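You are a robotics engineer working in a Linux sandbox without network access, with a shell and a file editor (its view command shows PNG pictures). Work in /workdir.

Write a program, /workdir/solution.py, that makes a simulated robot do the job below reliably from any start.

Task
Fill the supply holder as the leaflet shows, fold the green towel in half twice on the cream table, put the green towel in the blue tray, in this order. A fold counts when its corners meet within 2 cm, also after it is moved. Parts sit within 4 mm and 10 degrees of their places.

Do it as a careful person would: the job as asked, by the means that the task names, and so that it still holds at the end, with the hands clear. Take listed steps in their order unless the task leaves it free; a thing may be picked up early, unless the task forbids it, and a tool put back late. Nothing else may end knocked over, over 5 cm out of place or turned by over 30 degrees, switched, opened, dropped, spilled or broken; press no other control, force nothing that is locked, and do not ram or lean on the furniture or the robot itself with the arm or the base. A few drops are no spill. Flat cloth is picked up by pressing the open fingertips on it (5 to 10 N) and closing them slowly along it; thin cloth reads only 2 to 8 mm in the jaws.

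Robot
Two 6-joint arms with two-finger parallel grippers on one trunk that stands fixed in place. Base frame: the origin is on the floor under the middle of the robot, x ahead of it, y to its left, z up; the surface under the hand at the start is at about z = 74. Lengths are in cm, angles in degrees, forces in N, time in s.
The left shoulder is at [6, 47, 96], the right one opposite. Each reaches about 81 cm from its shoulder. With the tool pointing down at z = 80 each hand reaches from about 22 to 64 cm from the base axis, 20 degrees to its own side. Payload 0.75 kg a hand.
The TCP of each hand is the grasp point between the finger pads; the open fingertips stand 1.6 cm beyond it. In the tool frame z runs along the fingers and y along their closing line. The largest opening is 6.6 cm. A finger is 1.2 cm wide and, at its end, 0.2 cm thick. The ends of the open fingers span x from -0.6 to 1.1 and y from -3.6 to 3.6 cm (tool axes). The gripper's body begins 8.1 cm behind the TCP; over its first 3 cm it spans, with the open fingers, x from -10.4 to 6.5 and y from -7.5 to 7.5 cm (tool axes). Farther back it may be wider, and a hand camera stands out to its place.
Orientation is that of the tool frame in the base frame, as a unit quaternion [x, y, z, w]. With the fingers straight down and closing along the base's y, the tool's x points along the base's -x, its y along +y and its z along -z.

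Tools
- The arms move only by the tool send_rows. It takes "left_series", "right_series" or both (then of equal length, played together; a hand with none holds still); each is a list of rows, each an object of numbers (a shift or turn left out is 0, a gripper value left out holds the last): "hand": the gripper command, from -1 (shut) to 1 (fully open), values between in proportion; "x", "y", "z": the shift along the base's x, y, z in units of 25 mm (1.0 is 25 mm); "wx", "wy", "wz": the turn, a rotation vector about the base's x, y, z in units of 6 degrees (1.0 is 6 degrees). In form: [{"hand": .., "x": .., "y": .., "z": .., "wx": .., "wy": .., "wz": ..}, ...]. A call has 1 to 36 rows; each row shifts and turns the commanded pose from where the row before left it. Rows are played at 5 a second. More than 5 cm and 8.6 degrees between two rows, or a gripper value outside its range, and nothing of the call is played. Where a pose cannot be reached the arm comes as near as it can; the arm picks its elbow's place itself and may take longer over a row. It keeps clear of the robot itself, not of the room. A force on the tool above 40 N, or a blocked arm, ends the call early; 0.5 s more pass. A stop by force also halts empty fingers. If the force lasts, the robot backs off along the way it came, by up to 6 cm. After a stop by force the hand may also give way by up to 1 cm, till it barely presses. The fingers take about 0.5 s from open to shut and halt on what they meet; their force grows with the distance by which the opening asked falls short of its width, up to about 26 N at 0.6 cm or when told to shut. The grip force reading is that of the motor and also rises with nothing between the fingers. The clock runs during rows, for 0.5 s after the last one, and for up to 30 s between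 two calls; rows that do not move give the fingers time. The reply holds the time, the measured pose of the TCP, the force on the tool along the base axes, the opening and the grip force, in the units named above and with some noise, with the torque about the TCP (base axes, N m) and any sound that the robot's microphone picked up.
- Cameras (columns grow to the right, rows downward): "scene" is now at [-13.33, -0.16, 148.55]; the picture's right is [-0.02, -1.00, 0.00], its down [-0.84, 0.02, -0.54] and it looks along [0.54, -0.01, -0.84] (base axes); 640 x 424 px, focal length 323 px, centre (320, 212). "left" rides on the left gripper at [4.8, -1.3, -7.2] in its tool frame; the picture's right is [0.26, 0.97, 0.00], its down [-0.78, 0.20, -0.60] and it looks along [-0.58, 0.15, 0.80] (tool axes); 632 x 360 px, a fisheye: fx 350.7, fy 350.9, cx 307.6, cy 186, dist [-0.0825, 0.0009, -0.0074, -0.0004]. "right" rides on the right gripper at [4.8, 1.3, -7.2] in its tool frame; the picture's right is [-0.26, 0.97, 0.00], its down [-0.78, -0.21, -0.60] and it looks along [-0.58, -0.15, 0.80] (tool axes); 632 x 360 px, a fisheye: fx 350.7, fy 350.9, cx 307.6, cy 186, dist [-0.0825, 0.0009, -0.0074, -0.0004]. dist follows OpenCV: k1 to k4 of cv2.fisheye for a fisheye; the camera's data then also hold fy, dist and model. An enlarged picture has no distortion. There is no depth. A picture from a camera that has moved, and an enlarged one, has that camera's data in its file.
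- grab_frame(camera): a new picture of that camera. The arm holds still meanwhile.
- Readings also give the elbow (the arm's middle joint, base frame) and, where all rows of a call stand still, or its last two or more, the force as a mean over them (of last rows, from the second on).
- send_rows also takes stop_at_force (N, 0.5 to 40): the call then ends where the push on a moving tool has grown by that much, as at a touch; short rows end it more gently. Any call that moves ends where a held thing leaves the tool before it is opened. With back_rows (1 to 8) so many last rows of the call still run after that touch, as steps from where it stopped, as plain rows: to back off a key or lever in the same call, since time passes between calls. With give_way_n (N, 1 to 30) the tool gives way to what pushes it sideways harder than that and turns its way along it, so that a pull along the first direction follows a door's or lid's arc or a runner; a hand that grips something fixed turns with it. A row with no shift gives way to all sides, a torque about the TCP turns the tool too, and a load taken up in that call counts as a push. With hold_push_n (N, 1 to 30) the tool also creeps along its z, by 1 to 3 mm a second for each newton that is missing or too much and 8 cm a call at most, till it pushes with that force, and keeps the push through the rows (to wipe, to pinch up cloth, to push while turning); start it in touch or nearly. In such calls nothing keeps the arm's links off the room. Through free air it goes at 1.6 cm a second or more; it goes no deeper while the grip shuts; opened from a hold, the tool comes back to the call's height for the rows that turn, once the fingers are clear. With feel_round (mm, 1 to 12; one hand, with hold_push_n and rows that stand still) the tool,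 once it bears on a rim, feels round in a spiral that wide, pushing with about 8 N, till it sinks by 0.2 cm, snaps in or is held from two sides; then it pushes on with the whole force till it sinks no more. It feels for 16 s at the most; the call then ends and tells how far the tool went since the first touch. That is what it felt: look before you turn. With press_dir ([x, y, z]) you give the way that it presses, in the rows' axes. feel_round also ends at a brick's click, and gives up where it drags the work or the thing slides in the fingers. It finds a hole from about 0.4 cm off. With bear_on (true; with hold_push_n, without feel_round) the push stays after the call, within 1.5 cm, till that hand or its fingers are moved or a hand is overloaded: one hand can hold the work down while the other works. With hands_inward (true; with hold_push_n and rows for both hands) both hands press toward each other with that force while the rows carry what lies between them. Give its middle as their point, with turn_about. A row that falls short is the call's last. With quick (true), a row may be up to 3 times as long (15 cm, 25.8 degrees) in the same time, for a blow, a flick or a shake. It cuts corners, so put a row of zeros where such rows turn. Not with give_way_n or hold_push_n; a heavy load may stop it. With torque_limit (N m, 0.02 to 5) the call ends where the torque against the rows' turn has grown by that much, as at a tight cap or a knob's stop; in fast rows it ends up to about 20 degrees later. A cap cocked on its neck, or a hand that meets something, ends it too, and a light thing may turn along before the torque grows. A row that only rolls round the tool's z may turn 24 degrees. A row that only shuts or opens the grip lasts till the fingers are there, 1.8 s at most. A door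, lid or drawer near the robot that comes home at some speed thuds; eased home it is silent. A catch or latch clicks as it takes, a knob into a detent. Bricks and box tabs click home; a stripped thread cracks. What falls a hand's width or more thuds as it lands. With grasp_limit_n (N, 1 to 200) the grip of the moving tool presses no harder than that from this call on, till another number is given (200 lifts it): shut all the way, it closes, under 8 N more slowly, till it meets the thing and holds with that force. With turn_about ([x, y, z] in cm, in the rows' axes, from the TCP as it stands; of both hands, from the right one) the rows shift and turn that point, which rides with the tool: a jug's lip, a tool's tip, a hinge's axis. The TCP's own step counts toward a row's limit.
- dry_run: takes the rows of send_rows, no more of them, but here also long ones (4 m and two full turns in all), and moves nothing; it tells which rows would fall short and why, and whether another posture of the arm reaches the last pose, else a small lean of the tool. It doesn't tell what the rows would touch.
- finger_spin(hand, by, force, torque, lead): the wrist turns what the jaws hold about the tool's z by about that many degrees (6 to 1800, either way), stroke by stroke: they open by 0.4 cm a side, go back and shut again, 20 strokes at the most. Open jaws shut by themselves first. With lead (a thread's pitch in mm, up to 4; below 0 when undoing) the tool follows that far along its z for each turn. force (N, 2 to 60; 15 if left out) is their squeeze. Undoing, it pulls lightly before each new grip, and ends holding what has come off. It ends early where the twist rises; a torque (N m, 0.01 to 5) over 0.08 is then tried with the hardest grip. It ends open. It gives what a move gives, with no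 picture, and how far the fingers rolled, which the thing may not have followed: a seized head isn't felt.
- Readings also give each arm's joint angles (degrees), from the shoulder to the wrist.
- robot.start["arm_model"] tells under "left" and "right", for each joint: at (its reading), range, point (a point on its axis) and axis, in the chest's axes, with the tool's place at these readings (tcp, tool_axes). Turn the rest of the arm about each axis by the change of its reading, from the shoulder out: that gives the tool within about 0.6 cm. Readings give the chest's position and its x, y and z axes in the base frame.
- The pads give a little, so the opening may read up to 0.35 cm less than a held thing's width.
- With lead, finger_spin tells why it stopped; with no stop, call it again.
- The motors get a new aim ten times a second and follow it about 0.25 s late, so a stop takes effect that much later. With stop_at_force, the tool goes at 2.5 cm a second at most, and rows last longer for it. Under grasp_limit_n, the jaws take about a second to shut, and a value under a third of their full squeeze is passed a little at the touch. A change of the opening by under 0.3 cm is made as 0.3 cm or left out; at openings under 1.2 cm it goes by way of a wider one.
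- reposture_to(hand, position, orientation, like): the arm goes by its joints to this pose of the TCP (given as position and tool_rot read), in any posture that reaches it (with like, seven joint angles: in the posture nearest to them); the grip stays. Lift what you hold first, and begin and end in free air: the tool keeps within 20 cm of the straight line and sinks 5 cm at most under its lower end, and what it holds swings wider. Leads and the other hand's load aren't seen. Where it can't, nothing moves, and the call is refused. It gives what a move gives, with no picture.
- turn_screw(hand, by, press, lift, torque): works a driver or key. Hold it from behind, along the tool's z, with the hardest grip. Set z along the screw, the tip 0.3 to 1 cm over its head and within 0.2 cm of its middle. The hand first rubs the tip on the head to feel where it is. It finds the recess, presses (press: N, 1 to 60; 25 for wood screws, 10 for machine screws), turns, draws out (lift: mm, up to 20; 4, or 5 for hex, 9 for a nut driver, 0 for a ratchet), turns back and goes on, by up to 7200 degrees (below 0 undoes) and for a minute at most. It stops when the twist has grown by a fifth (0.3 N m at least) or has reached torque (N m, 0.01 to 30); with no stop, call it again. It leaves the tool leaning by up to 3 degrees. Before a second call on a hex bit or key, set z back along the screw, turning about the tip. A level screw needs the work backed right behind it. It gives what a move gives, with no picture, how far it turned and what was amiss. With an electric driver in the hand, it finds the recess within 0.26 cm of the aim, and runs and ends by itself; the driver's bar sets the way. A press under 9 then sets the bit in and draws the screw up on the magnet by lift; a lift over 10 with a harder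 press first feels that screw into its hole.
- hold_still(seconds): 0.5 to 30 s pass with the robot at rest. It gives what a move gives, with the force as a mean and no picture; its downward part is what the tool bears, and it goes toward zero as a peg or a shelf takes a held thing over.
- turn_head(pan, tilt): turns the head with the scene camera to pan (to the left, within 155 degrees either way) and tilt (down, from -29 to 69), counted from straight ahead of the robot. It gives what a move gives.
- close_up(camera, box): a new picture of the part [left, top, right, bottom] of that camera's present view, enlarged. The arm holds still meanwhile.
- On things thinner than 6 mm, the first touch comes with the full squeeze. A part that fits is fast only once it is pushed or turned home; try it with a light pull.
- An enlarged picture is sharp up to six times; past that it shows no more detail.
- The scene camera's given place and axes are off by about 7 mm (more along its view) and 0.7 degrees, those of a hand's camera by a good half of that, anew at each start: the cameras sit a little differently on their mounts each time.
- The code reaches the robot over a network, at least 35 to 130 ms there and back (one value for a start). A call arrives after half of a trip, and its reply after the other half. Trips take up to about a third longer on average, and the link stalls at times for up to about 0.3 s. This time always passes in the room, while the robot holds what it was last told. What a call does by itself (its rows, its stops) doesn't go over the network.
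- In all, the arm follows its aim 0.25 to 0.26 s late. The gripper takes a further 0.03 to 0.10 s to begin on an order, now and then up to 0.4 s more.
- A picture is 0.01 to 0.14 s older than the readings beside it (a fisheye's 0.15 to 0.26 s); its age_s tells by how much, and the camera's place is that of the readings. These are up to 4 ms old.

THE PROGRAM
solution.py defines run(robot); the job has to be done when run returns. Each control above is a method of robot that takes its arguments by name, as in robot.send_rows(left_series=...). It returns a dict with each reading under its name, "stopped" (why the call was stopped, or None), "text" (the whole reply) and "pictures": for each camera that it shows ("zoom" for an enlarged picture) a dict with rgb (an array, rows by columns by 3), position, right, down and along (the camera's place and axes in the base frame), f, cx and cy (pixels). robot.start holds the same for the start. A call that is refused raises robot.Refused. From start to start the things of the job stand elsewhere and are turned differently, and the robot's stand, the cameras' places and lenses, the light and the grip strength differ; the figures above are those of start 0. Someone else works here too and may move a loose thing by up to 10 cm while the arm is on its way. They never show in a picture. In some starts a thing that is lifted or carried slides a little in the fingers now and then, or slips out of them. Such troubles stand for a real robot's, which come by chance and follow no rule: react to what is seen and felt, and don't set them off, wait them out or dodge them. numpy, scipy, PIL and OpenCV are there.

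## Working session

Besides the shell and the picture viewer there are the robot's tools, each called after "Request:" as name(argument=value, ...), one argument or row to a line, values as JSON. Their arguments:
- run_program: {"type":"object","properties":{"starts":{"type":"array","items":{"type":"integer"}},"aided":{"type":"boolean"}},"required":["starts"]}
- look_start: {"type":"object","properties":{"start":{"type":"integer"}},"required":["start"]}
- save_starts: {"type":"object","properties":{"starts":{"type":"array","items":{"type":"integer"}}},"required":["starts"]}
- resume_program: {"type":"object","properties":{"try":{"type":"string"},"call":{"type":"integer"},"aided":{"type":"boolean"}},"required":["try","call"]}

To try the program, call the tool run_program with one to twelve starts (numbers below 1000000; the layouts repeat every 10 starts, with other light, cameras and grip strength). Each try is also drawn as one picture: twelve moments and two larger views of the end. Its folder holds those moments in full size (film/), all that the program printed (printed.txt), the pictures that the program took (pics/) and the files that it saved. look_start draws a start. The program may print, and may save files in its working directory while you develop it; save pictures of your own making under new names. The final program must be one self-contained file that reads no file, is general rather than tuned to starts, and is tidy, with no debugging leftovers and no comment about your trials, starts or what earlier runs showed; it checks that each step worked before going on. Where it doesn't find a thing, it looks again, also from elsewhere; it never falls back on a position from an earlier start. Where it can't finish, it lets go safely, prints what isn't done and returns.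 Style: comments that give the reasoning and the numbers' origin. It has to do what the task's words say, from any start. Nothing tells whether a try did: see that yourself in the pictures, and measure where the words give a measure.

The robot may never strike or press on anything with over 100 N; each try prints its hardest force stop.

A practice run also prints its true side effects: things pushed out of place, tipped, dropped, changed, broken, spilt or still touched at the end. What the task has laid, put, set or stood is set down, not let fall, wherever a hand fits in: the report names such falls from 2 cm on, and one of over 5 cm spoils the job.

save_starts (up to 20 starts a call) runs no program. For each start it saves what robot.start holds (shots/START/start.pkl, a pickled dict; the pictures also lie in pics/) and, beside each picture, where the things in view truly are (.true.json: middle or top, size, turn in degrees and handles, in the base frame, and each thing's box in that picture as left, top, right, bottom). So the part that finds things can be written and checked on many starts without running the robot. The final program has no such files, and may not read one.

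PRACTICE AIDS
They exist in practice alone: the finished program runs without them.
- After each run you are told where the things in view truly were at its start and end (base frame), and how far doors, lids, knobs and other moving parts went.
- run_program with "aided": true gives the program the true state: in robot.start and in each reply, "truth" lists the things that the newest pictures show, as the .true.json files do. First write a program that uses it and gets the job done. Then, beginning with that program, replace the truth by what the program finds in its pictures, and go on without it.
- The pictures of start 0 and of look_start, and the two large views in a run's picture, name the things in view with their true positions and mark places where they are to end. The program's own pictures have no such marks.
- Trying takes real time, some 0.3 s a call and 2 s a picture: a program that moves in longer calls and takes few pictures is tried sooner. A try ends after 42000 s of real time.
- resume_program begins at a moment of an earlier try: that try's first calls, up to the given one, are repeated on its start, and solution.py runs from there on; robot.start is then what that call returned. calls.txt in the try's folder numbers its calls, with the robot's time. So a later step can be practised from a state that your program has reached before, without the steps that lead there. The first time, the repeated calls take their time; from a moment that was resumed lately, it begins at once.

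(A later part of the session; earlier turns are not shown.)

```bash
cd /workdir && cut -c1-330 runs/113_start732/log.txt; grep -h -i -B2 -A2 "force" runs/113_start720/log.txt | grep -i -E "stop|above" | cut -c1-250; cut -c1-200 runs/113_start737/log.txt | grep -B6 -A3 SETBACK
```

```text
[0] VAR {'mode': 'guard', 'gin': 3.0, 'gz': 3.2}
[18] mount left 1 None
[21] mount left 2 [-0.13 -0.35  0.39]
[24]   new towel 0.0
[25] sight left 0.99 [-0.7   2.67  2.93 -0.61  0.06  0.36]
[31] SEEN flat [28.45 40.32] [ 34.2  18.6  40.  -21.3  67.3 -18.2  61.3  21.4] [34.6, 18.9, 74.1]+[[6.2, -39.6, 0.0], [33.7, -36.4, 0.0], [27.5, 3.2, 0.0]] max 49.6 top 74.2
[36] mount right 1 None
[39] mount right 2 [0.2  0.44 0.13]
[41]   new towel 0.0
[43] sight right 0.98 [-0.21 -3.26  0.71 -1.    0.44  0.06]
[47]   new towel 0.0
[48] sight right 0.98 [ 0.06 -0.12 -0.05 -0.06 -0.1  -0.11]
[52]   new towel 0.0
[53] sight right 0.98 [ 0.07 -0.14  0.09 -0.18 -0.25  0.04]
[59]   new towel 0.0
[59] sight left 0.98 [-0.7  -0.4  -0.06  0.21  0.22 -0.23]
[62]   new towel 0.0
[63] sight right 0.97 [ 0.06 -0.95  0.1   0.14 -0.41 -0.16]
[88]   level [(array([48.75, 16.73, 74.18]), array([ -0.51,  -0.82, -81.33]), [-7.3, 4.5, 16.8], [0.13, 0.03, 0.04]), (array([ 53.78, -16.59,  74.12]), array([-0.29, -0.79, 98.37]), [-3.8, -3.7, 16.1], [-0.27, 0.39, 0.06])]
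[114]   closing stopped in row 10 (left hand): the held thing left the tool; [0.34, 0.38]
[114]   lost 0.0  the tool; the commanded pose is now the measured one
[127]   shut [(array([49.84, 16.15, 74.23]), 0.23, array([ -0.28,  -3.69, -81.26])), (array([ 54.74, -15.68,  74.09]), 0.0, array([-1.44, -4.2 , 98.47]))]
[127] SETBACK the towel is not in the fingers
[141]   SHORT [('left', array([49.4 , 16.71, 85.91]), array([50.12, 16.21, 88.  ])), ('right', array([ 54.45, -16.01,  85.37]), array([ 54.98, -15.69,  88.  ]))] None t: 63.8
left_position: [49.8, 16.61, 85.79]
left_tool_rot: [0.672, 0.74, 0.021, 0.014]
left_force: [-0.2, -0.5, -2.1]
left_ft_torque: [-0.02, -0.05, 0.05]
left_grip_width: 1.71
left_gripper_force: 0.0
[146] SEEN flat [27.89 39.27] [ 36.9  18.6  43.  -20.6  69.9 -16.8  61.3  21.8] [37.2, 18.9, 74.1]+[[6.6, -38.9, 0.0], [33.7, -35.0, 0.0], [24.4, 4.0, 0.0]] max 48.6 top 75.7
[152]   new towel 0.0
[152] sight right 0.96 [ 0.02  0.03  0.22 -0.06  0.12 -0.01]
[156]   new towel 0.0
[156] sight right 0.96 [-0.18  0.06 -0.08  0.    0.09 -0.06]
[160]   new towel 0.0
[160] sight right 0.97 [-0.22  0.28 -0.12 -0.03  0.11  0.06]
[163]   SHORT [('left', array([45.54, 23.04, 92.49]), array([49.39, 17.51, 89.6 , 49.39, 17.51, 82.6 ])), ('right', array([ 53.54, -15.55,  87.14]), array([ 55.88, -16.06,  89.6 ,  55.88, -16.06,  82.6 ]))] None t: 84.0
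left_position: [45.97, 23.04, 92.35]
left_tool_rot: [0.562, 0.827, 0.02, -0.003]
left_force: [-5.3, 3.6, -0.1]
left_ft_torque: [0.0, -0.06, 0.04]
left_grip_width: 4.52
left_gripper_force: 0.1

[167]   new towel 0.0
[167] sight left 0.87 [-0.14  0.11 -0.02  0.11  0.04 -0.07]
[169]   new towel 0.0
[170] sight right 0.97 [-0.22 -0.49  0.04  0.28  0.07  0.01]
[180]   level [(array([49.57, 17.18, 74.18]), array([ -0.6 ,  -0.77, -79.38]), [-7.1, 5.0, 17.6], [0.14, 0.36, 0.04]), (array([ 56.1 , -16.11,  74.15]), array([ -0.77,  -1.57, 101.22]), [4.3, 1.6, 9.5], [-0.2, 0.36, -0.02])]
[196]   shut [(array([49.75, 16.73, 74.19]), 0.27, array([ -0.47,  -1.51, -79.61])), (array([ 56.18, -15.82,  74.09]), 0.0, array([ -1.15,  -3.01, 101.62]))]
[196] SETBACK the towel is not in the fingers
[214]   SHORT [('left', array([49.13, 17.37, 83.82]), array([49.93, 16.82, 88.  ])), ('right', array([ 56.12, -15.96,  84.16]), array([ 56.32, -15.82,  88.  ]))] None t: 101.6
left_position: [49.45, 17.25, 83.73]
left_tool_rot: [0.661, 0.75, 0.018, -0.004]
left_force: [-0.4, 0.8, -2.5]
left_ft_torque: [-0.05, -0.01, -0.06]
left_grip_width: 1.75
left_gripper_force: 
[219] SEEN flat [27.47 39.18] [ 38.4  18.9  44.  -20.5  70.9 -16.4  60.6  22.2] [38.7, 19.2, 74.1]+[[6.1, -39.1, 0.0], [33.2, -34.9, 0.0], [22.7, 3.7, 0.0]] max 48.2 top 76.2
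[224]   new towel 0.0
[224] sight right 0.95 [ 0.1   0.02  0.18 -0.09  0.04 -0.  ]
[228]   new towel 0.0
[228] sight right 0.94 [-0.28  0.06 -0.18  0.03  0.04 -0.06]
[232]   new towel 0.0
[232] sight right 0.96 [-0.09  0.34 -0.07 -0.04  0.09  0.05]
[235]   SHORT [('left', array([42.91, 27.18, 94.77]), array([49.9 , 17.88, 89.6 , 49.9 , 17.88, 82.6 ])), ('right', array([ 53.62, -14.79,  88.23]), array([ 56.91, -15.8 ,  89.6 ,  56.91, -15.8 ,  82.6 ]))] None t: 121.4
left_position: [43.28, 27.24, 94.64]
left_tool_rot: [0.493, 0.87, 0.023, -0.002]
left_force: [-4.4, 2.5, 0.2]
left_ft_torque: [0.05, 0.08, 0.06]
left_grip_width: 4.56
left_gripper_force: 0.0

[236]   SHORT [('left', array([45.8 , 23.95, 91.13]), array([49.9 , 17.88, 82.6 ])), ('right', array([ 53.92, -15.17,  87.03]), array([ 56.91, -15.8 ,  82.6 ]))] None t: 122.4
left_position: [46.14, 23.93, 91.02]
left_tool_rot: [0.548, 0.836, 0.021, 0.003]
left_force: [-5.1, 2.6, -0.9]
left_ft_torque: [0.1, 0.01, 0.07]
left_grip_width: 4.56
left_gripper_force: 0.0

[238]   new towel 0.0
[239] sight left 0.93 [-0.04 -0.12 -0.12  0.06  0.08 -0.05]
[241]   new towel 0.0
[242] sight right 0.97 [-0.11 -0.26 -0.34  0.34  0.17  0.04]
[243]   SHORT [('left', array([47.45, 21.58, 86.79]), array([49.9 , 17.88, 80.6 ])), ('right', array([ 54.89, -15.31,  84.65]), array([ 56.91, -15.8 ,  80.6 ]))] None t: 126.6
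left_position: [47.72, 21.46, 86.72]
left_tool_rot: [0.595, 0.804, 0.019, 0.002]
left_force: [-4.8, 3.6, -0.7]
left_ft_torque: [0.06, 0.02, 0.04]
left_grip_width: 4.56
left_gripper_force: 0.1
[244]   SHORT [('left', array([48.75, 19.69, 81.8 ]), array([49.9 , 17.88, 77.8 ])), ('right', array([ 55.28, -15.89,  79.96]), array([ 56.91, -15.8 ,  77.8 ]))] None t: 128.0
left_position: [49.01, 19.53, 81.74]
left_tool_rot: [0.63, 0.776, 0.018, 0.001]
left_force: [-5.4, 3.8, 0.0]
left_ft_torque: [0.04, 0.04, 0.05]
left_grip_width: 4.56
left_gripper_force: 0.1
l
[245]   SHORT [('left', array([49.07, 19.05, 80.11]), array([49.9 , 17.88, 76.7 ])), ('right', array([ 55.38, -15.89,  79.51]), array([ 56.91, -15.8 ,  76.7 ]))] None t: 129.0
left_position: [49.33, 18.88, 80.05]
left_tool_rot: [0.641, 0.767, 0.019, 0.002]
left_force: [-6.9, 4.0, 0.2]
left_ft_torque: [0.02, -0.05, 0.05]
left_grip_width: 4.56
left_gripper_force: 0.0
[248]   level [(array([49.45, 18.75, 74.21]), array([ -0.41,  -0.78, -76.17]), [-1.2, 0.6, 5.8], [0.03, 0.17, -0.02]), (array([ 55.29, -15.98,  74.12]), array([ 0.98, -0.09, 93.32]), [1.4, 1.6, 5.5], [-0.03, 0.01, -0.07])]
[298]   shut [(array([49.99, 18.14, 74.19]), 0.3, array([ -0.04,  -2.5 , -76.29])), (array([ 55.58, -15.94,  74.1 ]), 0.27, array([ 0.48, -1.63, 93.34]))]
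[299] PINCH [ 1.8 -1.5  2.5 -1.9]
[305]   SHORT [('left', array([49.07, 18.68, 75.81]), array([49.9 , 17.88, 81.6 , 49.9 , 17.88, 92.6 ])), ('right', array([ 55.56, -15.98,  75.71]), array([ 56.91, -15.8 ,  81.6 ,  56.91, -15.8 ,  92.6 ]))] None t: 140.3
left_position: [49.32, 18.49, 75.74]
left_tool_rot: [0.647, 0.762, 0.018, -0.001]
left_force: [-0.2, -0.4, 0.4]
left_ft_torque: [-0.02, -0.04, 0.07]
left_grip_width: 0.27
left_gripper_force: 
[313]   SHORT [('left', array([49.5 , 18.44, 83.4 ]), array([49.9 , 17.88, 92.6 ])), ('right', array([ 55.3 , -16.43,  79.33]), array([ 56.91, -15.8 ,  92.6 ]))] None t: 141.7
left_position: [49.79, 18.31, 83.33]
left_tool_rot: [0.647, 0.762, 0.019, -0.012]
left_force: [0.4, -0.5, -3.2]
left_ft_torque: [0.04, -0.05, 0.05]
left_grip_width: 0.27
left_gripper_force: 8
[313] SETBACK the arm does not get through with the towel
[325]   SHORT [('left', array([49.55, 18.4 , 85.58]), array([49.55, 18.39, 88.  ])), ('right', array([ 55.33, -16.42,  81.8 ]), array([ 55.17, -16.54,  88.  ]))] None t: 145.4
left_position: [49.85, 18.29, 85.5]
left_tool_rot: [0.648, 0.761, 0.02, -0.012]
left_force: [-0.5, 0.6, -3.9]
left_ft_torque: [-0.01, -0.07, 0.1]
left_grip_width: 1.75
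left_gripper_force: 0.0
[328]   SHORT [('left', array([ 25.58,  49.61, 109.7 ]), array([ 25.,  50., 108.])), ('right', array([ 26.03, -49.91, 110.47]), array([ 25., -50., 108.]))] None t: 149.6
left_position: [25.59, 50.08, 109.58]
left_tool_rot: [0.017, 0.999, 0.037, 0.008]
left_force: [0.6, -1.0, -2.2]
left_ft_torque: [0.01, -0.03, 0.06]
left_grip_width: 1.75
left_gripper_force: 0
[328] TROUBLE the arm does not get through with the towel
[534]   closing stopped in row 4 (right hand): the force on the tool passed  [3.39]
[534]   lost 1.2995620875726335 ol passed its limit at 41 N (the readings are from after the stop); the commanded pose is now the measured one
[840]   SHORT [('left', array([ 38.53, -15.12,  89.98]), array([ 38.07, -15.25,  78.63]))] stopped in row 1 (left hand): the force on the tool passed its limit a t: 277.8
[840]   fence [-10.01  -2.63  14.62] [0.6, -1.2, -1.0] stopped in row 1 (left hand): the force on the tool passed its limit at 40 N (the readings are from after the stop); the commanded pose is now the measured one
[499] SNAP led 12 [38.8, 10.8, 74.3]+[[-0.2, -0.2, 0.1], [0.0, -0.8, 0.5], [0.6, -1.1, -0.2]] max 1.3 top 76.4 0.26 [ 40.19 -27.3   76.35]
[499]   true tray {'name': 'blue tray', 'centre': [48.8, -26.3, 76.1], 'size': [20.0, 26.0, 3.5], 'yaw': -176.0, 'tilt': 1, 'foot_top_z': [74.0, 78.1]}
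[504] TRAYMOVE [0.04 0.57 0.  ] 0.26995429594146003 {'name': 'blue tray', 'centre': [48.8, -26.3, 75.7], 'size': [20.0, 26.0, 3.5], 'yaw': -176.0, 'tilt': 0, 'foot_top_z': [74.0, 77.5]}
[505] SEEN folded twice [15.13 20.11] [40.  10.8 41.3 -9.5 55.4 -7.9 54.4 11.7] [38.8, 10.8, 74.3]+[[-0.2, -0.2, 0.1], [0.0, -0.8, 0.5], [0.6, -1.1, -0.2]] max 1.3 top 76.4
[515]   guide [ 0.78 -0.67  0.96] [-3.1, 3.6, 11.0]
[535]   new towel 8.0
[535] SETBACK the towel has been moved
[557] SEEN folded twice [15.12 20.23] [40.3 10.9 41.3 -9.6 55.4 -8.  54.7 11.6] [39.1, 11.0, 74.3]+[[-0.2, -0.2, 0.1], [-0.2, -0.9, 0.5], [0.6, -1.2, -0.2]] max 1.4 top 76.3
[561]   new towel 0.0
[575] SNAP pressed 15 [39.3, 11.1, 74.3]+[[-0.2, -0.2, 0.1], [-0.2, -0.9, 0.5], [0.6, -1.2, -0.2]] max 1.4 top 76.5 6.6 [48.49  1.69 74.82]
```

```bash
cd /workdir; ls; ls src dev; wc -l src/*; cat build.sh
```

```text
build.sh
dev
keep
mont.py
pics
runs
shots
solution.py
src
src_v1
start0
dev:
005_start0.pkl
005_start13.pkl
005_start25.pkl
base0.py
cloth_070.py
cloth_079.py
cloth_080.py
cloth_084.py
cloth_085.py
cloth_086.py
cloth_091.py
cloth_103.py
cloth_NL.py
cloth_T1.py
corners.py
cs.sh
devlib.py
devlib_old.py
ed.py
exp1.py
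exp10.py
exp11.py
exp12.py
exp13.py
exp14.py
exp15.py
exp16.py
exp17.py
exp18.py
exp19.py
exp2.py
exp20.py
exp21.py
exp22.py
exp23.py
exp24.py
exp25.py
exp26.py
exp27.py
exp28.py
exp29.py
exp3.py
exp30.py
exp31.py
exp32.py
exp33.py
exp34.py
exp35.py
exp36.py
exp37.py
exp38.py
exp39.py
exp4.py
exp40.py
exp41.py
exp42.py
exp43.py
exp44.py
exp45.py
exp46.py
exp47.py
exp48.py
exp49.py
exp5.py
exp50.py
exp51.py
exp52.py
exp53.py
exp54.py
exp55.py
exp56.py
exp57.py
exp58.py
exp59.py
exp6.py
exp60.py
exp61.py
exp62.py
exp63.py
exp64.py
exp7.py
exp8.py
exp9.py
fill_086.py
fill_091.py
fill_092.py
fill_094.py
fill_095.py
final_096.py
final_103.py
final_110.py
final_111.py
fit_holder.py
fit_holder2.py
fit_parts.py
fs.sh
ik.py
jfit.py
joints.py
l1.sh
last.sh
lib.py
lint.py
mk.sh
mm.py
mock.py
mock2.py
off.py
recm.py
recm2.py
robot_086.py
rs.sh
sb.py
seen.pkl
shape.py
show.sh
t10.py
t11.py
t12.py
t13.py
t14.py
t3.py
t4.py
t5.py
t6.py
t7.py
t8.py
t9.py
t_col.py
t_col2.py
t_col3.py
t_f1.py
t_f2.py
t_fall.py
t_fv.py
t_grip.py
t_h308.py
t_held.py
t_land.py
t_leaf.py
t_mid.py
t_mount.py
t_moved.py
t_parts.py
t_pin.py
t_pinch.py
t_pl.py
t_s.py
t_seat.py
t_surv2.py
t_survey.py
t_sw.py
towel_align.py

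src:
10_geometry.py
15_things.py
20_robot.py
30_calib.py
40_survey.py
50_fill.py
60_cloth.py
90_main.py
   142 src/10_geometry.py
   364 src/15_things.py
   321 src/20_robot.py
   131 src/30_calib.py
   264 src/40_survey.py
   448 src/50_fill.py
   476 src/60_cloth.py
    37 src/90_main.py
  2183 total
#!/bin/bash
# build.sh final | [CAL=file.pkl] build.sh [extra dev files...]: concatenates the sources into solution.py
cd /workdir
if [ "$1" = final ]; then cat src/*.py | python3 -c "
import sys
ded=None
for l in sys.stdin:
    ind=len(l)-len(l.lstrip())
    if l.rstrip().endswith('#DEV'):
        if l.split('#DEV')[0].rstrip().endswith(':'): ded=ind
        continue
    if ded is not None and l.strip() and ind>ded: l=l[4:]
    else: ded=None
    sys.stdout.write(l)" > solution.py
else cat src/*.py dev/devlib.py "$@" > solution.py; fi
if [ -n "$CAL" ]; then echo "CAL='$(base64 -w0 $CAL)'" >> solution.py; fi
python3 -c "import ast;ast.parse(open('solution.py').read())"
```

```bash
cd /workdir; cat src/60_cloth.py
```

```text
# ---------------------------------------------------------------- folding the towel

# Above the usual 5 to 10 N: some of the push is lost to the joints' friction, and both fingers have to bear.
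PRESS = 16
PINCH = 4.5   # opening for the first crease: wider, the fingers gather a lopsided double pleat; narrower, they slip
EMPTY = 0.12  # shut jaws that read less hold nothing: thin cloth reads 0.2 cm or more (task text)
ASIDE = np.array([28.0, -50.0, 100.0])   # where the right hand hides neither towel nor tray from the scene camera


def leaning(degrees):
    """The turn that leans a hand to the left."""
    return rot([-degrees, 0, 0])


class Folder:
    """Folds the towel and takes it to the tray.

    The cloth is stiff and slippery: held by its corners it curls. So the first fold is made by lifting the
    towel along the crease, and the second by carrying one end of the taut strip over to the other. Hanging
    free, the folded layers would shift on each other, so they are led over the tray's wall under a fingertip.
    """

    def __init__(self, rig, table_edge, tray):
        self.rig, self.arms = rig, (rig.left, rig.right)
        self.near = max(table_edge + 2.0, 32.0)   # the folded towel's near side: close to the robot, for its reach
        # Its middle after the first fold, so that a finger fits between its right end and the tray.
        self.middle = np.clip(tray.pos[1] + Tray.HALF[1] + 5 + TOWEL_SIZE[1] / 2, 0, 4)
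        self.overview = None   # the picture in which the tray was last seen

    def carry(self, paths, speed=12):
        if not self.rig.move(paths, speed, cloth=True):
            raise Setback("the arm does not get through with the towel")
        log('  carried',[(a.pose()[0]-p[-1][0],a.width) for a,p in paths.items()]) #DEV

    def press(self, arms, rows=({},) * 6, **options):
        """Play rows for one or both hands while their fingertips bear on what is under them."""
        series = {f"{arm.side}_series": list(rows) for arm in arms}
        return self.rig.call("send_rows", **series, press_dir=[0, 0, -1],
                             **{"hold_push_n": PRESS, **options})["stopped"]

    def touch_down(self, goals, opening, **options):
        """Set the fingertips of one or both hands down at these (point, tool axes) and keep them pressed."""
        for height, speed in ((2.2, 8), (1.1, 5)):
            self.rig.move({arm: [tips(point, height, axes)] for arm, (point, axes) in goals.items()}, speed, opening)
            opening = None
        self.press(goals, bear_on=True, **options)

    def level(self, arms):
        """Half a degree of tilt leaves one finger in the air; giving way to the torque brings both to bear."""
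        self.press(arms, bear_on=True, give_way_n=3)
        log('  level',[(tipof(a),rotvec(a.pose()[1]@DOWN.T),a.reading('force'),a.reading('ft_torque')) for a in arms]) #DEV

    def close(self, arms, opening, steps=np.zeros((11, 6)), **options):
        """Shut the pressed fingers slowly, while the hand makes these steps (turn, shift)."""
        rest = list(zip(np.linspace(opening, 0, 12)[1:], steps))
        shift = np.sum(steps, axis=0)[3:]
        goal, way = arms[0].read_pose()[0] + shift, np.r_[0, 0, 0, unit(shift)]
        # The call ends early whenever the pleat gives, as if something had left the fingers: go on from there.
        while rest and self.press(arms, [{"hand": hand_value(w), **row(step)} for w, step in rest] + [{}],
                                  grasp_limit_n=200, **options):
            log('  closing',self.rig.state['stopped'][:60],[a.width for a in arms]) #DEV
            rest = [(w, step) for w, step in rest[1:] if w < max(arm.width for arm in arms) - 0.1]
            # A stop also unwinds the soft arm, so the way that was lost is made up first.
            lost = (goal - arms[0].read_pose()[0]) @ way[3:] - sum(step @ way for _, step in rest)
            rest[:2] = [(w, step + np.clip(lost / 2, 0, 1) * way) for w, step in rest[:2]]
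            log('  lost',lost,self.rig.state['stopped'][50:]) #DEV
        self.rig.call("send_rows", **{f"{arm.side}_series": [{"hand": -1}] for arm in arms})
        log('  shut',[(tipof(a),a.width,rotvec(a.pose()[1]@DOWN.T)) for a in arms]) #DEV
        self.check_held(arms)

    @staticmethod
    def check_held(arms):
        if min(arm.width for arm in arms) < EMPTY:
            raise Setback("the towel is not in the fingers")

    def sweep(self, seen, edge, inward, axes, pin, opening, thickness, wind):
        """Gather all layers at an edge: the outer finger slides on the bare table and pushes them against the
        inner one, which stands still on them, pin cm from the edge. Pinched from above, only the top layer
        would come."""
        arm, across = self.rig.right, np.cross(inward, UP)
        tilts = np.minimum(np.degrees(np.arctan2(thickness, np.linspace(opening, 0, 12))), 8)
        def rep(name): #DEV
            t,R,w=tipof(arm),arm.pose()[1],arm.width; e=[t+sg*w/2*R[:,1]*np.sign(R[:,1]@inward) for sg in (1,-1)] #DEV
            log('  SW',name,'w',w,'tilt',round(float(rotvec(R@axes.T)@across),1),'in',round(float((e[0]-edge)@inward),2),'out',round(float((e[1]-edge)@inward),2),'F',round(-(inward@arm.reading('force')),1),arm.reading('force')[2],'T',round(-(across@arm.reading('ft_torque')),2)) #DEV
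        point, tilted = edge + inward * (pin - opening / 2), rot(across * tilts[0]) @ axes
        arm.go(tips(point, 5.5, tilted), speed=17, opening=opening)
        check_unmoved(self.rig, seen.view, seen.outline, "green", "towel")
        self.touch_down({arm: (point, tilted)}, opening)
        self.level([arm])
        rep('level'); record(arm,'level',edge=edge,inward=inward) #DEV
        # The soft arm has to be wound up against the outer finger's friction, and tilted to keep that finger down.
        early = wind * (np.arange(11) < 3) / 3
        self.close([arm], opening, [np.r_[across * tilt, inward * (shift - TIP * np.radians(tilt))]
                                    for tilt, shift in zip(np.diff(tilts) + 2 * early, opening / 22 + early)])
        rep('end'); record(arm,'shut') #DEV

    def let_out(self, way):
        """Undo a sweep: the inner finger pins the layers, so that none slips back while the hem unrolls."""
        arm = self.rig.right
        self.press([arm], [{}] * 6, hold_push_n=6, bear_on=True)
        record(arm,'pinned'); log('   tip',tipof(arm),arm.reading('force')) #DEV
        self.press([arm], [{"hand": hand_value(w), **row(np.r_[0, 0, 0, 0.5 * way])}
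                           for w in np.linspace(1.2, 6.4, 6)] + [{}] * 2,
                   hold_push_n=6, bear_on=True)   # the hand moves as fast as that finger opens the other way
        record(arm,'opened'); log('   tip',tipof(arm),arm.reading('force'),self.rig.state['stopped']) #DEV
        tcp, axes = arm.pose()
        arm.go((tcp + 7 * UP, axes), (tcp + 14 * UP, axes), speed=15)

    def look(self, low, high):
        """What shows of the towel between these two corners on the table."""
        box = block(at(low, TABLE), at(high, TABLE + 3))
        return Towel(self.rig.zoom(box), box)

    def find(self, size, what):
        """The towel, which should now be about this long along x and y."""
        towel = look_for(self.rig, find_towel, "the towel")
        log('SEEN',what,towel.size,towel.corners[:,:2].ravel(),cs(self.rig)); keept(towel); scene(self.rig,what,towel.view) #DEV
        if np.abs(towel.size - size).max() > 3.5:
            raise Trouble(f"the towel does not lie {what}: it measures {towel.size[0]:.0f} by {towel.size[1]:.0f} cm")
        return towel

    def pinch(self):
        """Pinch the flat towel on its long middle line, 3 cm from each end. Returns both (point, tool axes)."""
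        right, towel = self.rig.right, self.find(TOWEL_SIZE, "flat")
        first_sighting(right, towel)
        for y in (-3, -15):   # the right arm's postures in the two later grasps
            xy = (max(self.near + 6, towel.middle[0] - 8), towel.middle[1] + y)
            right.go(right.reachable(xy, 14, DOWN), right.reachable(xy, 9, DOWN), speed=17)
            sight_towel(right, towel)
        ends = (towel.corners[0] + towel.corners[3]) / 2, (towel.corners[1] + towel.corners[2]) / 2
        along, goals = unit(ends[0] - ends[1]), {}
        ahead = np.cross(along, UP)
        for arm, end in zip(self.arms, ends):
            middle = np.mean([towel.edge(end - arm.sign * 2.7 * along, way) for way in (ahead, -ahead)], axis=0)
            # Pressed down, the soft arm creeps 0.45 cm forward; the half degree relieves the nearer finger.
            goals[arm] = (middle - (0.1 + 0.1 * arm.sign) * ahead,
                          rot(0.5 * along) @ tool(heading(along) - 90 - arm.sign * 90))
        self.rig.move({arm: [tips(point, 14, axes), tips(point, 7, axes)]
                       for arm, (point, axes) in goals.items()}, 17, PINCH)
        for arm in self.arms:
            sight_towel(arm, towel)
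        c0=corners(self.rig) #DEV
        self.rig.move({arm: [tips(point, 5, axes)] for arm, (point, axes) in goals.items()}, 17)
        self.touch_down(goals, PINCH)
        self.level(self.arms)
        self.close(self.arms, PINCH)
        scene(self.rig,'pinched',self.rig.zoom(block(towel.outline.min(0),towel.outline.max(0)+[0,0,3]))); log('PINCH',(corners(self.rig)-c0)[[0,3,1,2],0]) #DEV
        return goals

    def first_fold(self):
        """Lift the towel by its middle line till the halves hang together, and lay them down away from the robot."""
        goals = self.pinch()
        half = norm(self.arms[0].pose()[0] - self.arms[1].pose()[0]) / 2 + 0.1

        def over(arm, x, z, lean):   # x from the crease's place
            return arm.reachable((self.near + 14 + x, self.middle + arm.sign * half), z,
                                 rot([0, lean, 0]) @ tool(-arm.sign * 90))

        lay = [(-21, 17, 0), (-21, 14.5, 0), (-12.3, 10.3, 6), (-7.3, 5, 12)]
        self.carry({arm: [tips(point, 6, axes), tips(point, 17, axes)] for arm, (point, axes) in goals.items()})
        scene(self.rig,'hanging',self.rig.zoom(np.mean([g[0] for g in goals.values()],0)+block([-6,-22,0],[6,22,19]))); c=corners(self.rig); log('HANG',c[3]-c[0],c[2]-c[1],[a.width for a in self.arms]) #DEV
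        self.check_held(self.arms)
        self.carry({arm: [over(arm, *p) for p in lay] for arm in self.arms})
        self.carry({arm: [over(arm, -3.3, 2.5, 14), over(arm, -1.3, 1.8, 14)] for arm in self.arms})
        self.rig.call("send_rows", **{f"{arm.side}_series": [{"hand": hand_value(2.5)}, {}] for arm in self.arms})
        self.rig.move({arm: [over(arm, 2.7, 2.5, 10), over(arm, 2.7, 10, 0)] for arm in self.arms}, 14)
        self.retire()

    def retire(self):
        """Park both hands by way of the table's near side, well clear of the holder."""
        self.rig.move({arm: [arm.ready] for arm in self.arms}, 17)
        self.rig.park()

    def smooth_crease(self):
        """The first crease stands as a stiff tube, which would buckle aside in the second fold: press it flatter."""
        strip = self.find(TOWEL_SIZE / [2, 1], "folded once")
        ahead, left = strip.axes.T[:2]
        self.rig.move({arm: [arm.ready] for arm in self.arms}, 17, FULL)
        for offsets in ((14, -5), (9.5, -9.5), (5, -14)):
            spots = [strip.edge(strip.middle + y * left, -ahead, 3) + 13.2 * ahead for y in offsets]
            goals = {arm: (spot, arm.reachable(spot, 2, tool(heading(ahead)))[1])
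                     for arm, spot in zip(self.arms, spots)}
            above = {arm: [tips(spot, 5, axes)] for arm, (spot, axes) in goals.items()}
            self.rig.move(above, 17)
            self.touch_down(goals, None, hold_push_n=12)
            self.rig.move(above, 12)
        self.retire()

    def raise_end(self, strip):
        """Take the strip's right end and draw it up till the left end lies in front of the robot, where the
        right hand reaches it. Returns the strip's x and the hand's axes."""
        guide, arm = self.arms
        ahead, left = strip.axes.T[:2]
        # The strip is 13.8 cm wide. Held in its middle, the end stays flat; held off it, the longer side droops.
        end = strip.edge(strip.edge(strip.corners[1] + 5 * ahead + 4 * left, -ahead) + 6.9 * ahead, -left)
        # A left fingertip rides on the other end, or its two layers would shift on each other as they are dragged.
        spot = strip.edge(strip.edge(strip.corners[0] + 5 * ahead - 4 * left, -ahead) + 6 * ahead, left) - 4 * left
        x = (spot[0] + 0.9 + end[0]) / 2
        # The lean that the far end of the fold needs is kept from the start, so that the held end stays level.
        back = rot([0, -arm.lean_for((x, 0.5), 0.5, DOWN), 0])
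        pin = 5.05   # with less the lower layer slips out; with more the strip creases lengthwise
        self.rig.move({hand: [hand.ready] for hand in self.arms}, 17)
        self.sweep(strip, end, left, back @ tool(heading(ahead)), pin, opening=6.0, thickness=0.11, wind=0.15)
        slanted = guide.reachable((x, -4), 5, leaning(20) @ DOWN)[1]   # leaning away from the right hand
        guide.go(tips(spot, 12, slanted), tips(spot, 5, slanted), speed=17, opening=0)
        self.touch_down({guide: (spot, slanted)}, None, hold_push_n=6)
        log('  guide',tipof(guide)-spot,guide.reading('force'),'back',rotvec(back)) #DEV
        height, length = guide.fingertips()[2] - TABLE, spot[1] - end[1] - 5.3
        # The guide's y, the held end's height, the length that the hanging curve takes up, and the hand's lean.
        path = ((12.5, 7, 3.5, -10), (3.5, 13, 5.8, -20), (-4, 17, 7.6, -15))
        self.carry({arm: [arm.reachable((x, y - length + less), z, leaning(lean) @ back @ DOWN)
                          for y, z, less, lean in path],
                    guide: [tips((x - 0.9, y), height, slanted) for y, *_ in path]}, speed=9)
        log('  guided',tipof(guide),guide.reading('force')) #DEV
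        guide.go(tips(guide.fingertips(), 5, slanted), tips((x - 3, 10), 14, slanted), guide.ready, speed=17)
        snap(self.rig,'HUNG',np.array([x,-15,TABLE+4]),17) #DEV
        self.check_held([arm])
        return x, back @ DOWN

    def second_fold(self):
        """Raise the strip's right end, carry it over to the left end as that is seen to lie, and lay it on it."""
        arm = self.rig.right
        x, axes = self.raise_end(self.find(TOWEL_SIZE / [2, 1], "folded once"))
        region = (x - 13, -8), (x + 12, 8)
        tail = self.look(*region)
        log('dragged',0,cs(self.rig)); log('  seen',tail.corners[:,:2].ravel()); keept(tail) #DEV
        side = [tail.edge(tail.corners[0] + 5 * AHEAD - back * LEFT, -AHEAD, 0.5) for back in (1.5, 7)]
        turn = np.clip(heading(side[0] - side[1]) - 91, -12, 12)   # the towel's own edge runs a degree askew
        ahead, left = rot([0, 0, turn]).T[:2]
        # The held end lands 0.6 cm beyond the hand's line, and more the more the drag has turned the tail.
        end = tail.edge(side[0] + (6.3 - 0.03 * turn) * ahead, left)
        log('  turn',round(turn,1),'end',end) #DEV

        def over(short, z, lean):
            return arm.reachable(end - short * left, z, rot([0, 0, turn]) @ leaning(lean) @ axes)

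        # An arc that keeps the strip just slack.
        self.carry({arm: [over(19.3, 17, 0), over(12.3, 11, 10), over(6.9, 5.5, 10)]})
        self.carry({arm: [over(3.45, 1.5, -2)]}, speed=8)   # the gathered hem unrolls over these last centimetres
        log('  down',tipof(arm)-end); scene(self.rig,'down',self.rig.zoom(end+block([-9,-14,0],[10,4,3]))) #DEV
        self.let_out(left)
        arm.go(over(22, 14, 0), speed=17, opening=0)
        snap(self.rig,'LET',end-8*LEFT,14) #DEV
        point = at(self.look(*region).corners[0] + 1.3 * ahead - 1.8 * left, TABLE)
        self.pat(point, DOWN, 7 * left)
        self.rig.park()

    def pat(self, point, axes, stroke):
        """A grip leaves the layers' ends bent up: brush over them with this stroke and press them flat at the point."""
        arm, floor = self.rig.right, point[2] - TABLE
        log('  before pat',point,cs(self.rig)) #DEV
        arm.go(*(tips(point - stroke, floor + z, axes) for z in (9, 4)), speed=17, opening=0)
        arm.go(tips(point - stroke, floor + 2.3, axes), tips(point, floor + 1.4, axes), speed=5)
        self.press([arm], hold_push_n=6, bear_on=True)
        log('   pat',tipof(arm)-point,arm.reading('force')); record(arm,'pat') #DEV
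        arm.go(tips(point, floor + 9, axes), speed=12)

    def set_on(self, spot, axes, slant=np.zeros(3)):
        """Press the open right hand on the folded towel, coming down with this shift over the last 2 cm."""
        arm, floor = self.rig.right, spot[2] - TABLE
        arm.go(tips(spot - slant, floor + 7, axes), speed=17, opening=FULL)
        arm.go(tips(spot - slant, floor + 3.2, axes), speed=8)
        arm.go(tips(spot, floor + 1.3, axes), speed=5)
        self.press([arm], hold_push_n=8, bear_on=True)
        self.press([arm], hold_push_n=8, bear_on=True, give_way_n=3)
        snap(self.rig,'pressed',spot+5*LEFT,14) #DEV

    def slide(self, shift, turn=0.0):
        """Shift and turn the towel under that hand, and take the hand away. So pressed, the layers move as one."""
        arm, rows = self.rig.right, min(int(norm(shift) / 0.6) + 3, 35)
        p0=tipof(arm) #DEV
        step = np.r_[0, 0, turn, shift + 0.6 * unit(shift)] / rows   # the soft arm trails by 0.6 cm
        self.press([arm], [row(step)] * rows + [{}], hold_push_n=8, bear_on=True)
        log('slid',shift,tipof(arm)-p0-shift,arm.reading('force'),self.rig.state['stopped']) #DEV
        tcp, axes = arm.pose()
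        arm.go((tcp + 8 * UP, axes), (ASIDE, axes), speed=17)

    def line_up(self):
        """Slide the folded towel square in front of the robot, where the left hand can go all the way with it."""
        arm, pack = self.rig.right, self.find(TOWEL_SIZE / 2, "folded twice")
        spot, turn = at(pack.middle, TABLE), heading(pack.axes[:, 0])
        goal = at([min(spot[0], self.near + 8), 1.5], TABLE)
        if norm(goal - spot) > 1.5 or abs(turn) > 5:
            axes = arm.reachable(np.maximum(spot, goal), 0, tool(turn))[1]
            arm.go(arm.ready, tips(spot, 7, axes), speed=17, opening=FULL)
            check_unmoved(self.rig, pack.view, pack.outline, "green", "towel")
            self.set_on(spot, axes)
            self.slide(goal - spot, -turn)

    def see_tray(self):
        self.overview = self.rig.zoom(OVERVIEW)
        return look_for(self.rig, find_tray, "the tray", self.overview).levelled()

    def check_tray(self, tray):
        """Make sure that the tray still stands where it was last seen. Its far wall hides 3 cm of the table."""
        foot = tray.world(block(at(-Tray.HALF, 0), at(Tray.HALF, 0)))
        check_unmoved(self.rig, self.overview, np.vstack([foot, foot + 3 * AHEAD]), "blue", "tray")

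    def move_tray(self, goal):
        """Take the tray by the middle of a long wall, and lead it over the table till it has this pose."""
        arm, tray = self.rig.right, self.see_tray()
        turn = heading(goal.axes[:, 0]) - heading(tray.axes[:, 0])
        if norm(tray.pos - goal.pos) < 1 and abs(turn) < 4:
            return tray

        def hold(share, z):   # the grip on the tray when it has gone this share of the way
            now = tray.posed(tray.pos + share * (goal.pos - tray.pos), rot([0, 0, share * turn]) @ tray.axes)
            return tips(now.world([0, Tray.WALL / 2 - Tray.HALF[1], 0]), z, now.axes @ DOWN)

        for z in (14, 7):
            arm.go(hold(0, z), speed=17, opening=FULL)
            sight_thing(arm, arm.look(), tray, 1.2)
        self.check_tray(tray)
        arm.go(hold(0, 5.5), hold(0, 1.7), speed=8, opening=2.4)   # narrow enough to pass beside a towel in it
        arm.grip(0)
        log('  tray grip',arm.width,arm.reading('gripper_force'),tray.local(tipof(arm)),arm.reading('force')) #DEV
        arm.go(*(hold(share, 2.0) for share in np.linspace(0, 1, 7)), hold(1, 1.7), speed=8)
        log('  tray led',arm.width,goal.local(tipof(arm)),rotvec(arm.pose()[1]@(goal.axes@DOWN).T),arm.reading('force'),self.rig.state['stopped']) #DEV
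        snap(self.rig,'led',goal.pos,17); log('  true tray',truth(self.rig,'blue tray')) #DEV
        arm.grip(2.4)
        arm.go(hold(1, 7), hold(1, 14), (ASIDE, hold(1, 0)[1]), speed=15)
        tray = self.see_tray()
        log('TRAYMOVE',goal.local(tray.pos),heading(tray.axes[:,0])-heading(goal.axes[:,0]),truth(self.rig,'blue tray')) #DEV
        if norm(tray.pos - goal.pos) > 2 or norm(rotvec(tray.axes @ goal.axes.T)) > 7:
            raise Setback("the tray has not followed the hand")
        return tray

    def dock(self):
        """Bring the tray end on to the folded towel's closed end: crosswise it is too narrow for the towel."""
        pack = self.find(TOWEL_SIZE / 2, "folded twice")
        left = pack.axes[:, 1]
        # 4.5 cm of bare table are left between them for the fingers, and for lifting the end over the wall.
        return self.move_tray(Tray(pack.edge(pack.middle, -left) - (4.5 + Tray.HALF[0]) * left,
                                   pack.axes @ rot([0, 0, -90])))

    def clamp(self):
        """Renew the left fingertip's push, which fades when the soft arm is moved or the other one is stopped."""
        self.press([self.rig.left], [{}] * 4, hold_push_n=10, bear_on=True)

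    def thin_out(self, left, axes):
        """Let all but the outermost loop slip from the right hand: a thick wad would be drawn out of the clamp."""
        arm, grip = self.rig.right, self.rig.right.fingertips()
        arm.go(tips(grip - 0.2 * left, 1.6, axes), speed=5)
        for _ in range(4):
            if arm.width < 0.45:   # one loop reads 0.2 to 0.4 cm
                break
            arm.grip(1.7)
            arm.go(tips(grip - 0.6 * left, max(arm.fingertips()[2] - TABLE + 0.5, 2.3), axes), speed=5)
            arm.grip(0)
            log('  jiggled',arm.width,round(tipof(arm)[2]-TABLE,2)) #DEV
        self.check_held([arm])

    def lead_over(self, tray):
        """Lift the folded towel's closed end over the tray's wall, while a left fingertip clamps its corners."""
        (guide, arm), pack = self.arms, self.find(TOWEL_SIZE / 2, "folded twice")
        ahead, left = pack.axes.T[:2]
        # The clamp is far enough from the corners to bear on all four layers: the outer ones end 1.5 cm short.
        spot = pack.edge(pack.edge(pack.corners[0] + 4 * ahead - 4 * left, -ahead) + 4 * ahead, left) - 2.8 * left
        wall, square = tray.world([-Tray.HALF[0], 0, 0]), tool(heading(ahead))

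        def beside(point, out):   # the point moved along the towel till it is this far outside that wall
            return point + (out - (point - wall) @ left) * left

        slanted = guide.reachable(beside(spot, 3), 1, leaning(26) @ DOWN)[1]   # clear of the right hand
        guide.go(guide.ready, tips(spot, 12, slanted), tips(spot, 5, slanted), speed=17, opening=0)
        self.touch_down({guide: (spot, slanted)}, None, hold_push_n=10)
        log('  guide',tipof(guide)-spot,guide.reading('force')) #DEV
        arm.go(arm.ready, speed=17)
        self.sweep(pack, pack.edge(pack.middle + 0.3 * ahead, -left), left, square, 4.6,
                   opening=5.3, thickness=0.5, wind=0.2)
        grip, clamp = arm.fingertips(), guide.fingertips()
        self.clamp()
        self.thin_out(left, square)
        self.check_tray(tray)
        snap(self.rig,'freed',pack.middle,15) #DEV
        start, length = (grip - wall) @ left, (clamp - grip) @ left
        log('  start',start,length,guide.reading('force')) #DEV
        inside = 1.5 - length   # with the clamp 3 cm outside, the way over the wall takes up 1.5 cm more

        def follow(*points):   # the held end's distance from the wall, its height, its lean, and the clamp's distance
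            self.carry({arm: [tips(beside(grip, out), z, leaning(lean) @ square) for out, z, lean, _ in points],
                        guide: [tips(beside(clamp, out), clamp[2] - TABLE, slanted) for *_, out in points]}, speed=7)
            log('  guided',(tipof(guide)-wall)@left,tipof(guide)[2]-clamp[2],guide.reading('force'),(tipof(arm)-wall)@left) #DEV
            self.clamp()

        # The towel stays just taut between the hands, so that its lower layers do not sag against the wall.
        follow((start - 0.7, 3.5, 0, start + length - 0.3), (start - 3, 8, -8, start + length - 4.2))
        self.check_held([arm])
        follow((inside + 7, 8, -12, 8), (inside + 1.5, 5, -20, 4), (inside, 2.5, -25, 3), (inside, 0.6, -25, 3))
        snap(self.rig,'in',wall,14) #DEV
        away = leaning(-25) @ square
        arm.send([{"hand": hand_value(w)} for w in (1.2, 1.6, 2.0, 2.4)] + [{}])
        arm.go(tips(beside(grip, inside - 3), 6, away), tips(beside(grip, inside - 8), 13, away), speed=12)
        snap(self.rig,'dropped',wall,14) #DEV

    def ends(self, tray):
        """How far the towel's two ends lie from the tray's left end, along its middle line."""
        box = tray.world(block([-12, -8, 0], [12, 8, 3]))
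        pack, along = Towel(self.rig.zoom(box), box), tray.axes[:, 0]
        # On blue, the outline is drawn 0.7 cm too wide.
        return [tray.local(pack.edge(tray.pos, way * along, 3))[0] - 0.7 * way + Tray.HALF[0] for way in (-1, 1)]

    def draw_in(self, tray):
        """Press on the end that lies on the tray's floor, release the clamp, and draw the rest over the wall."""
        guide, arm = self.arms
        axes, along, end = tray.axes @ DOWN, tray.axes[:, 0], self.ends(tray)[1]
        log('  end',-end) #DEV
        if end < 5:
            raise Setback("the towel has not come over the tray's wall")
        spot = tray.on_floor(max(end - 4.3, 6.5))   # off the crease, and off the slope under the wall
        arm.go(tips(spot + 4 * along, 12, axes), speed=17, opening=FULL)
        # The fingers come down towards the wall, or they would draw the bridging top layers out of the clamp.
        self.set_on(spot, axes, -2.5 * along)
        point, slanted = guide.fingertips(), guide.pose()[1]
        guide.go(tips(point + LEFT, 5, slanted), tips(point + 10 * LEFT, 14, slanted), guide.ready, speed=17)
        self.slide((26.5 - end) * along)   # the end stops about 3 cm short of that, as the tray yields a little
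        snap(self.rig,'drawn',tray.pos,15) #DEV

    def load(self):
        """Get the folded towel into the tray. What already stands right is left so when this is tried again."""
        self.line_up()
        tray = self.dock()
        self.lead_over(tray)
        self.draw_in(tray)

    def square_up(self):
        """Even the layers' ends by sliding them back against the tray's wall, as with a stack of paper."""
        for _ in range(4):
            tray = self.see_tray()
            (gap, end), along = self.ends(tray), tray.axes[:, 0]
            log('  ENDS',gap,end,13-trel(self.rig)[1]) #DEV
            self.set_on(tray.on_floor(max(end - 6, 6.5)), tray.axes @ DOWN)
            if end > TOWEL_SIZE[1] / 2 + 1.3:   # there is room for the whole towel, so no tail leans on the wall
                # At the corners the gap is about 0.9 cm less than measured: the longest layers give that much.
                self.slide((Tray.WALL - gap) * along)
                snap(self.rig,'squared',tray.pos,15); log('  GAP',13-trel(self.rig)[1]) #DEV
                return
            self.slide((24.5 - end) * along)
        raise Trouble("the towel does not slide into the tray")

    def flatten(self):
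        """Press the corners flat in the tray, keeping the fingers off its walls."""
        arm, tray, room = self.rig.right, self.see_tray(), Tray.HALF - 2.3
        corner = tray.local(look_for(self.rig, find_towel, "the towel").corners[0])[:2]
        point = tray.world(at(np.clip(corner + [2.3, 1.3], -room, room), Tray.FLOOR))
        log('  patpoint',tray.local(point),tray.local(corners(self.rig)[2])) #DEV
        self.pat(point, arm.reachable(point, 1, tray.axes @ DOWN)[1], -1.5 * tray.axes[:, 0])
        arm.go((ASIDE, tray.axes @ DOWN), speed=17)
        snap(self.rig,'patted',tray.pos,15) #DEV

    def transfer(self):
        """Put the folded towel in the tray, which is fetched for that and in any case put back."""
        savecal(self.rig,edge=self.near-2); before(self) #DEV
        home = self.see_tray()
        t0=trayat(self.rig) #DEV
        try:
            for step in (self.load, self.square_up, self.flatten):
                persist(self.rig, step)
        except (Trouble, self.rig.robot.Refused):
            self.rig.withdraw()
            raise
        finally:
            persist(self.rig, self.move_tray, home)
        self.rig.park()
        snap(self.rig,'END',home.pos,15); log('TRAY',trayat(self.rig)-t0,trel(self.rig)) #DEV

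    def check_stowed(self):
        """The crease may stand 2.5 cm over the tray's wall, so the outlines are compared as the camera sees them."""
        tray, towel = self.see_tray(), look_for(self.rig, find_towel, "the towel")
        room = tray.world(block(at(-Tray.HALF - 0.5, 0), at(Tray.HALF + 0.5, Tray.HEIGHT + 2.5)))
        hull = cv2.convexHull(towel.view.project(room).astype(np.float32))
        inside = [cv2.pointPolygonTest(hull, uv, False) >= 0 for uv in towel.view.project(towel.outline).tolist()]
        log('STOWED',np.mean(inside),towel.size) #DEV
        if np.mean(inside) < 0.95:
            raise Trouble("the towel does not lie within the tray")
```

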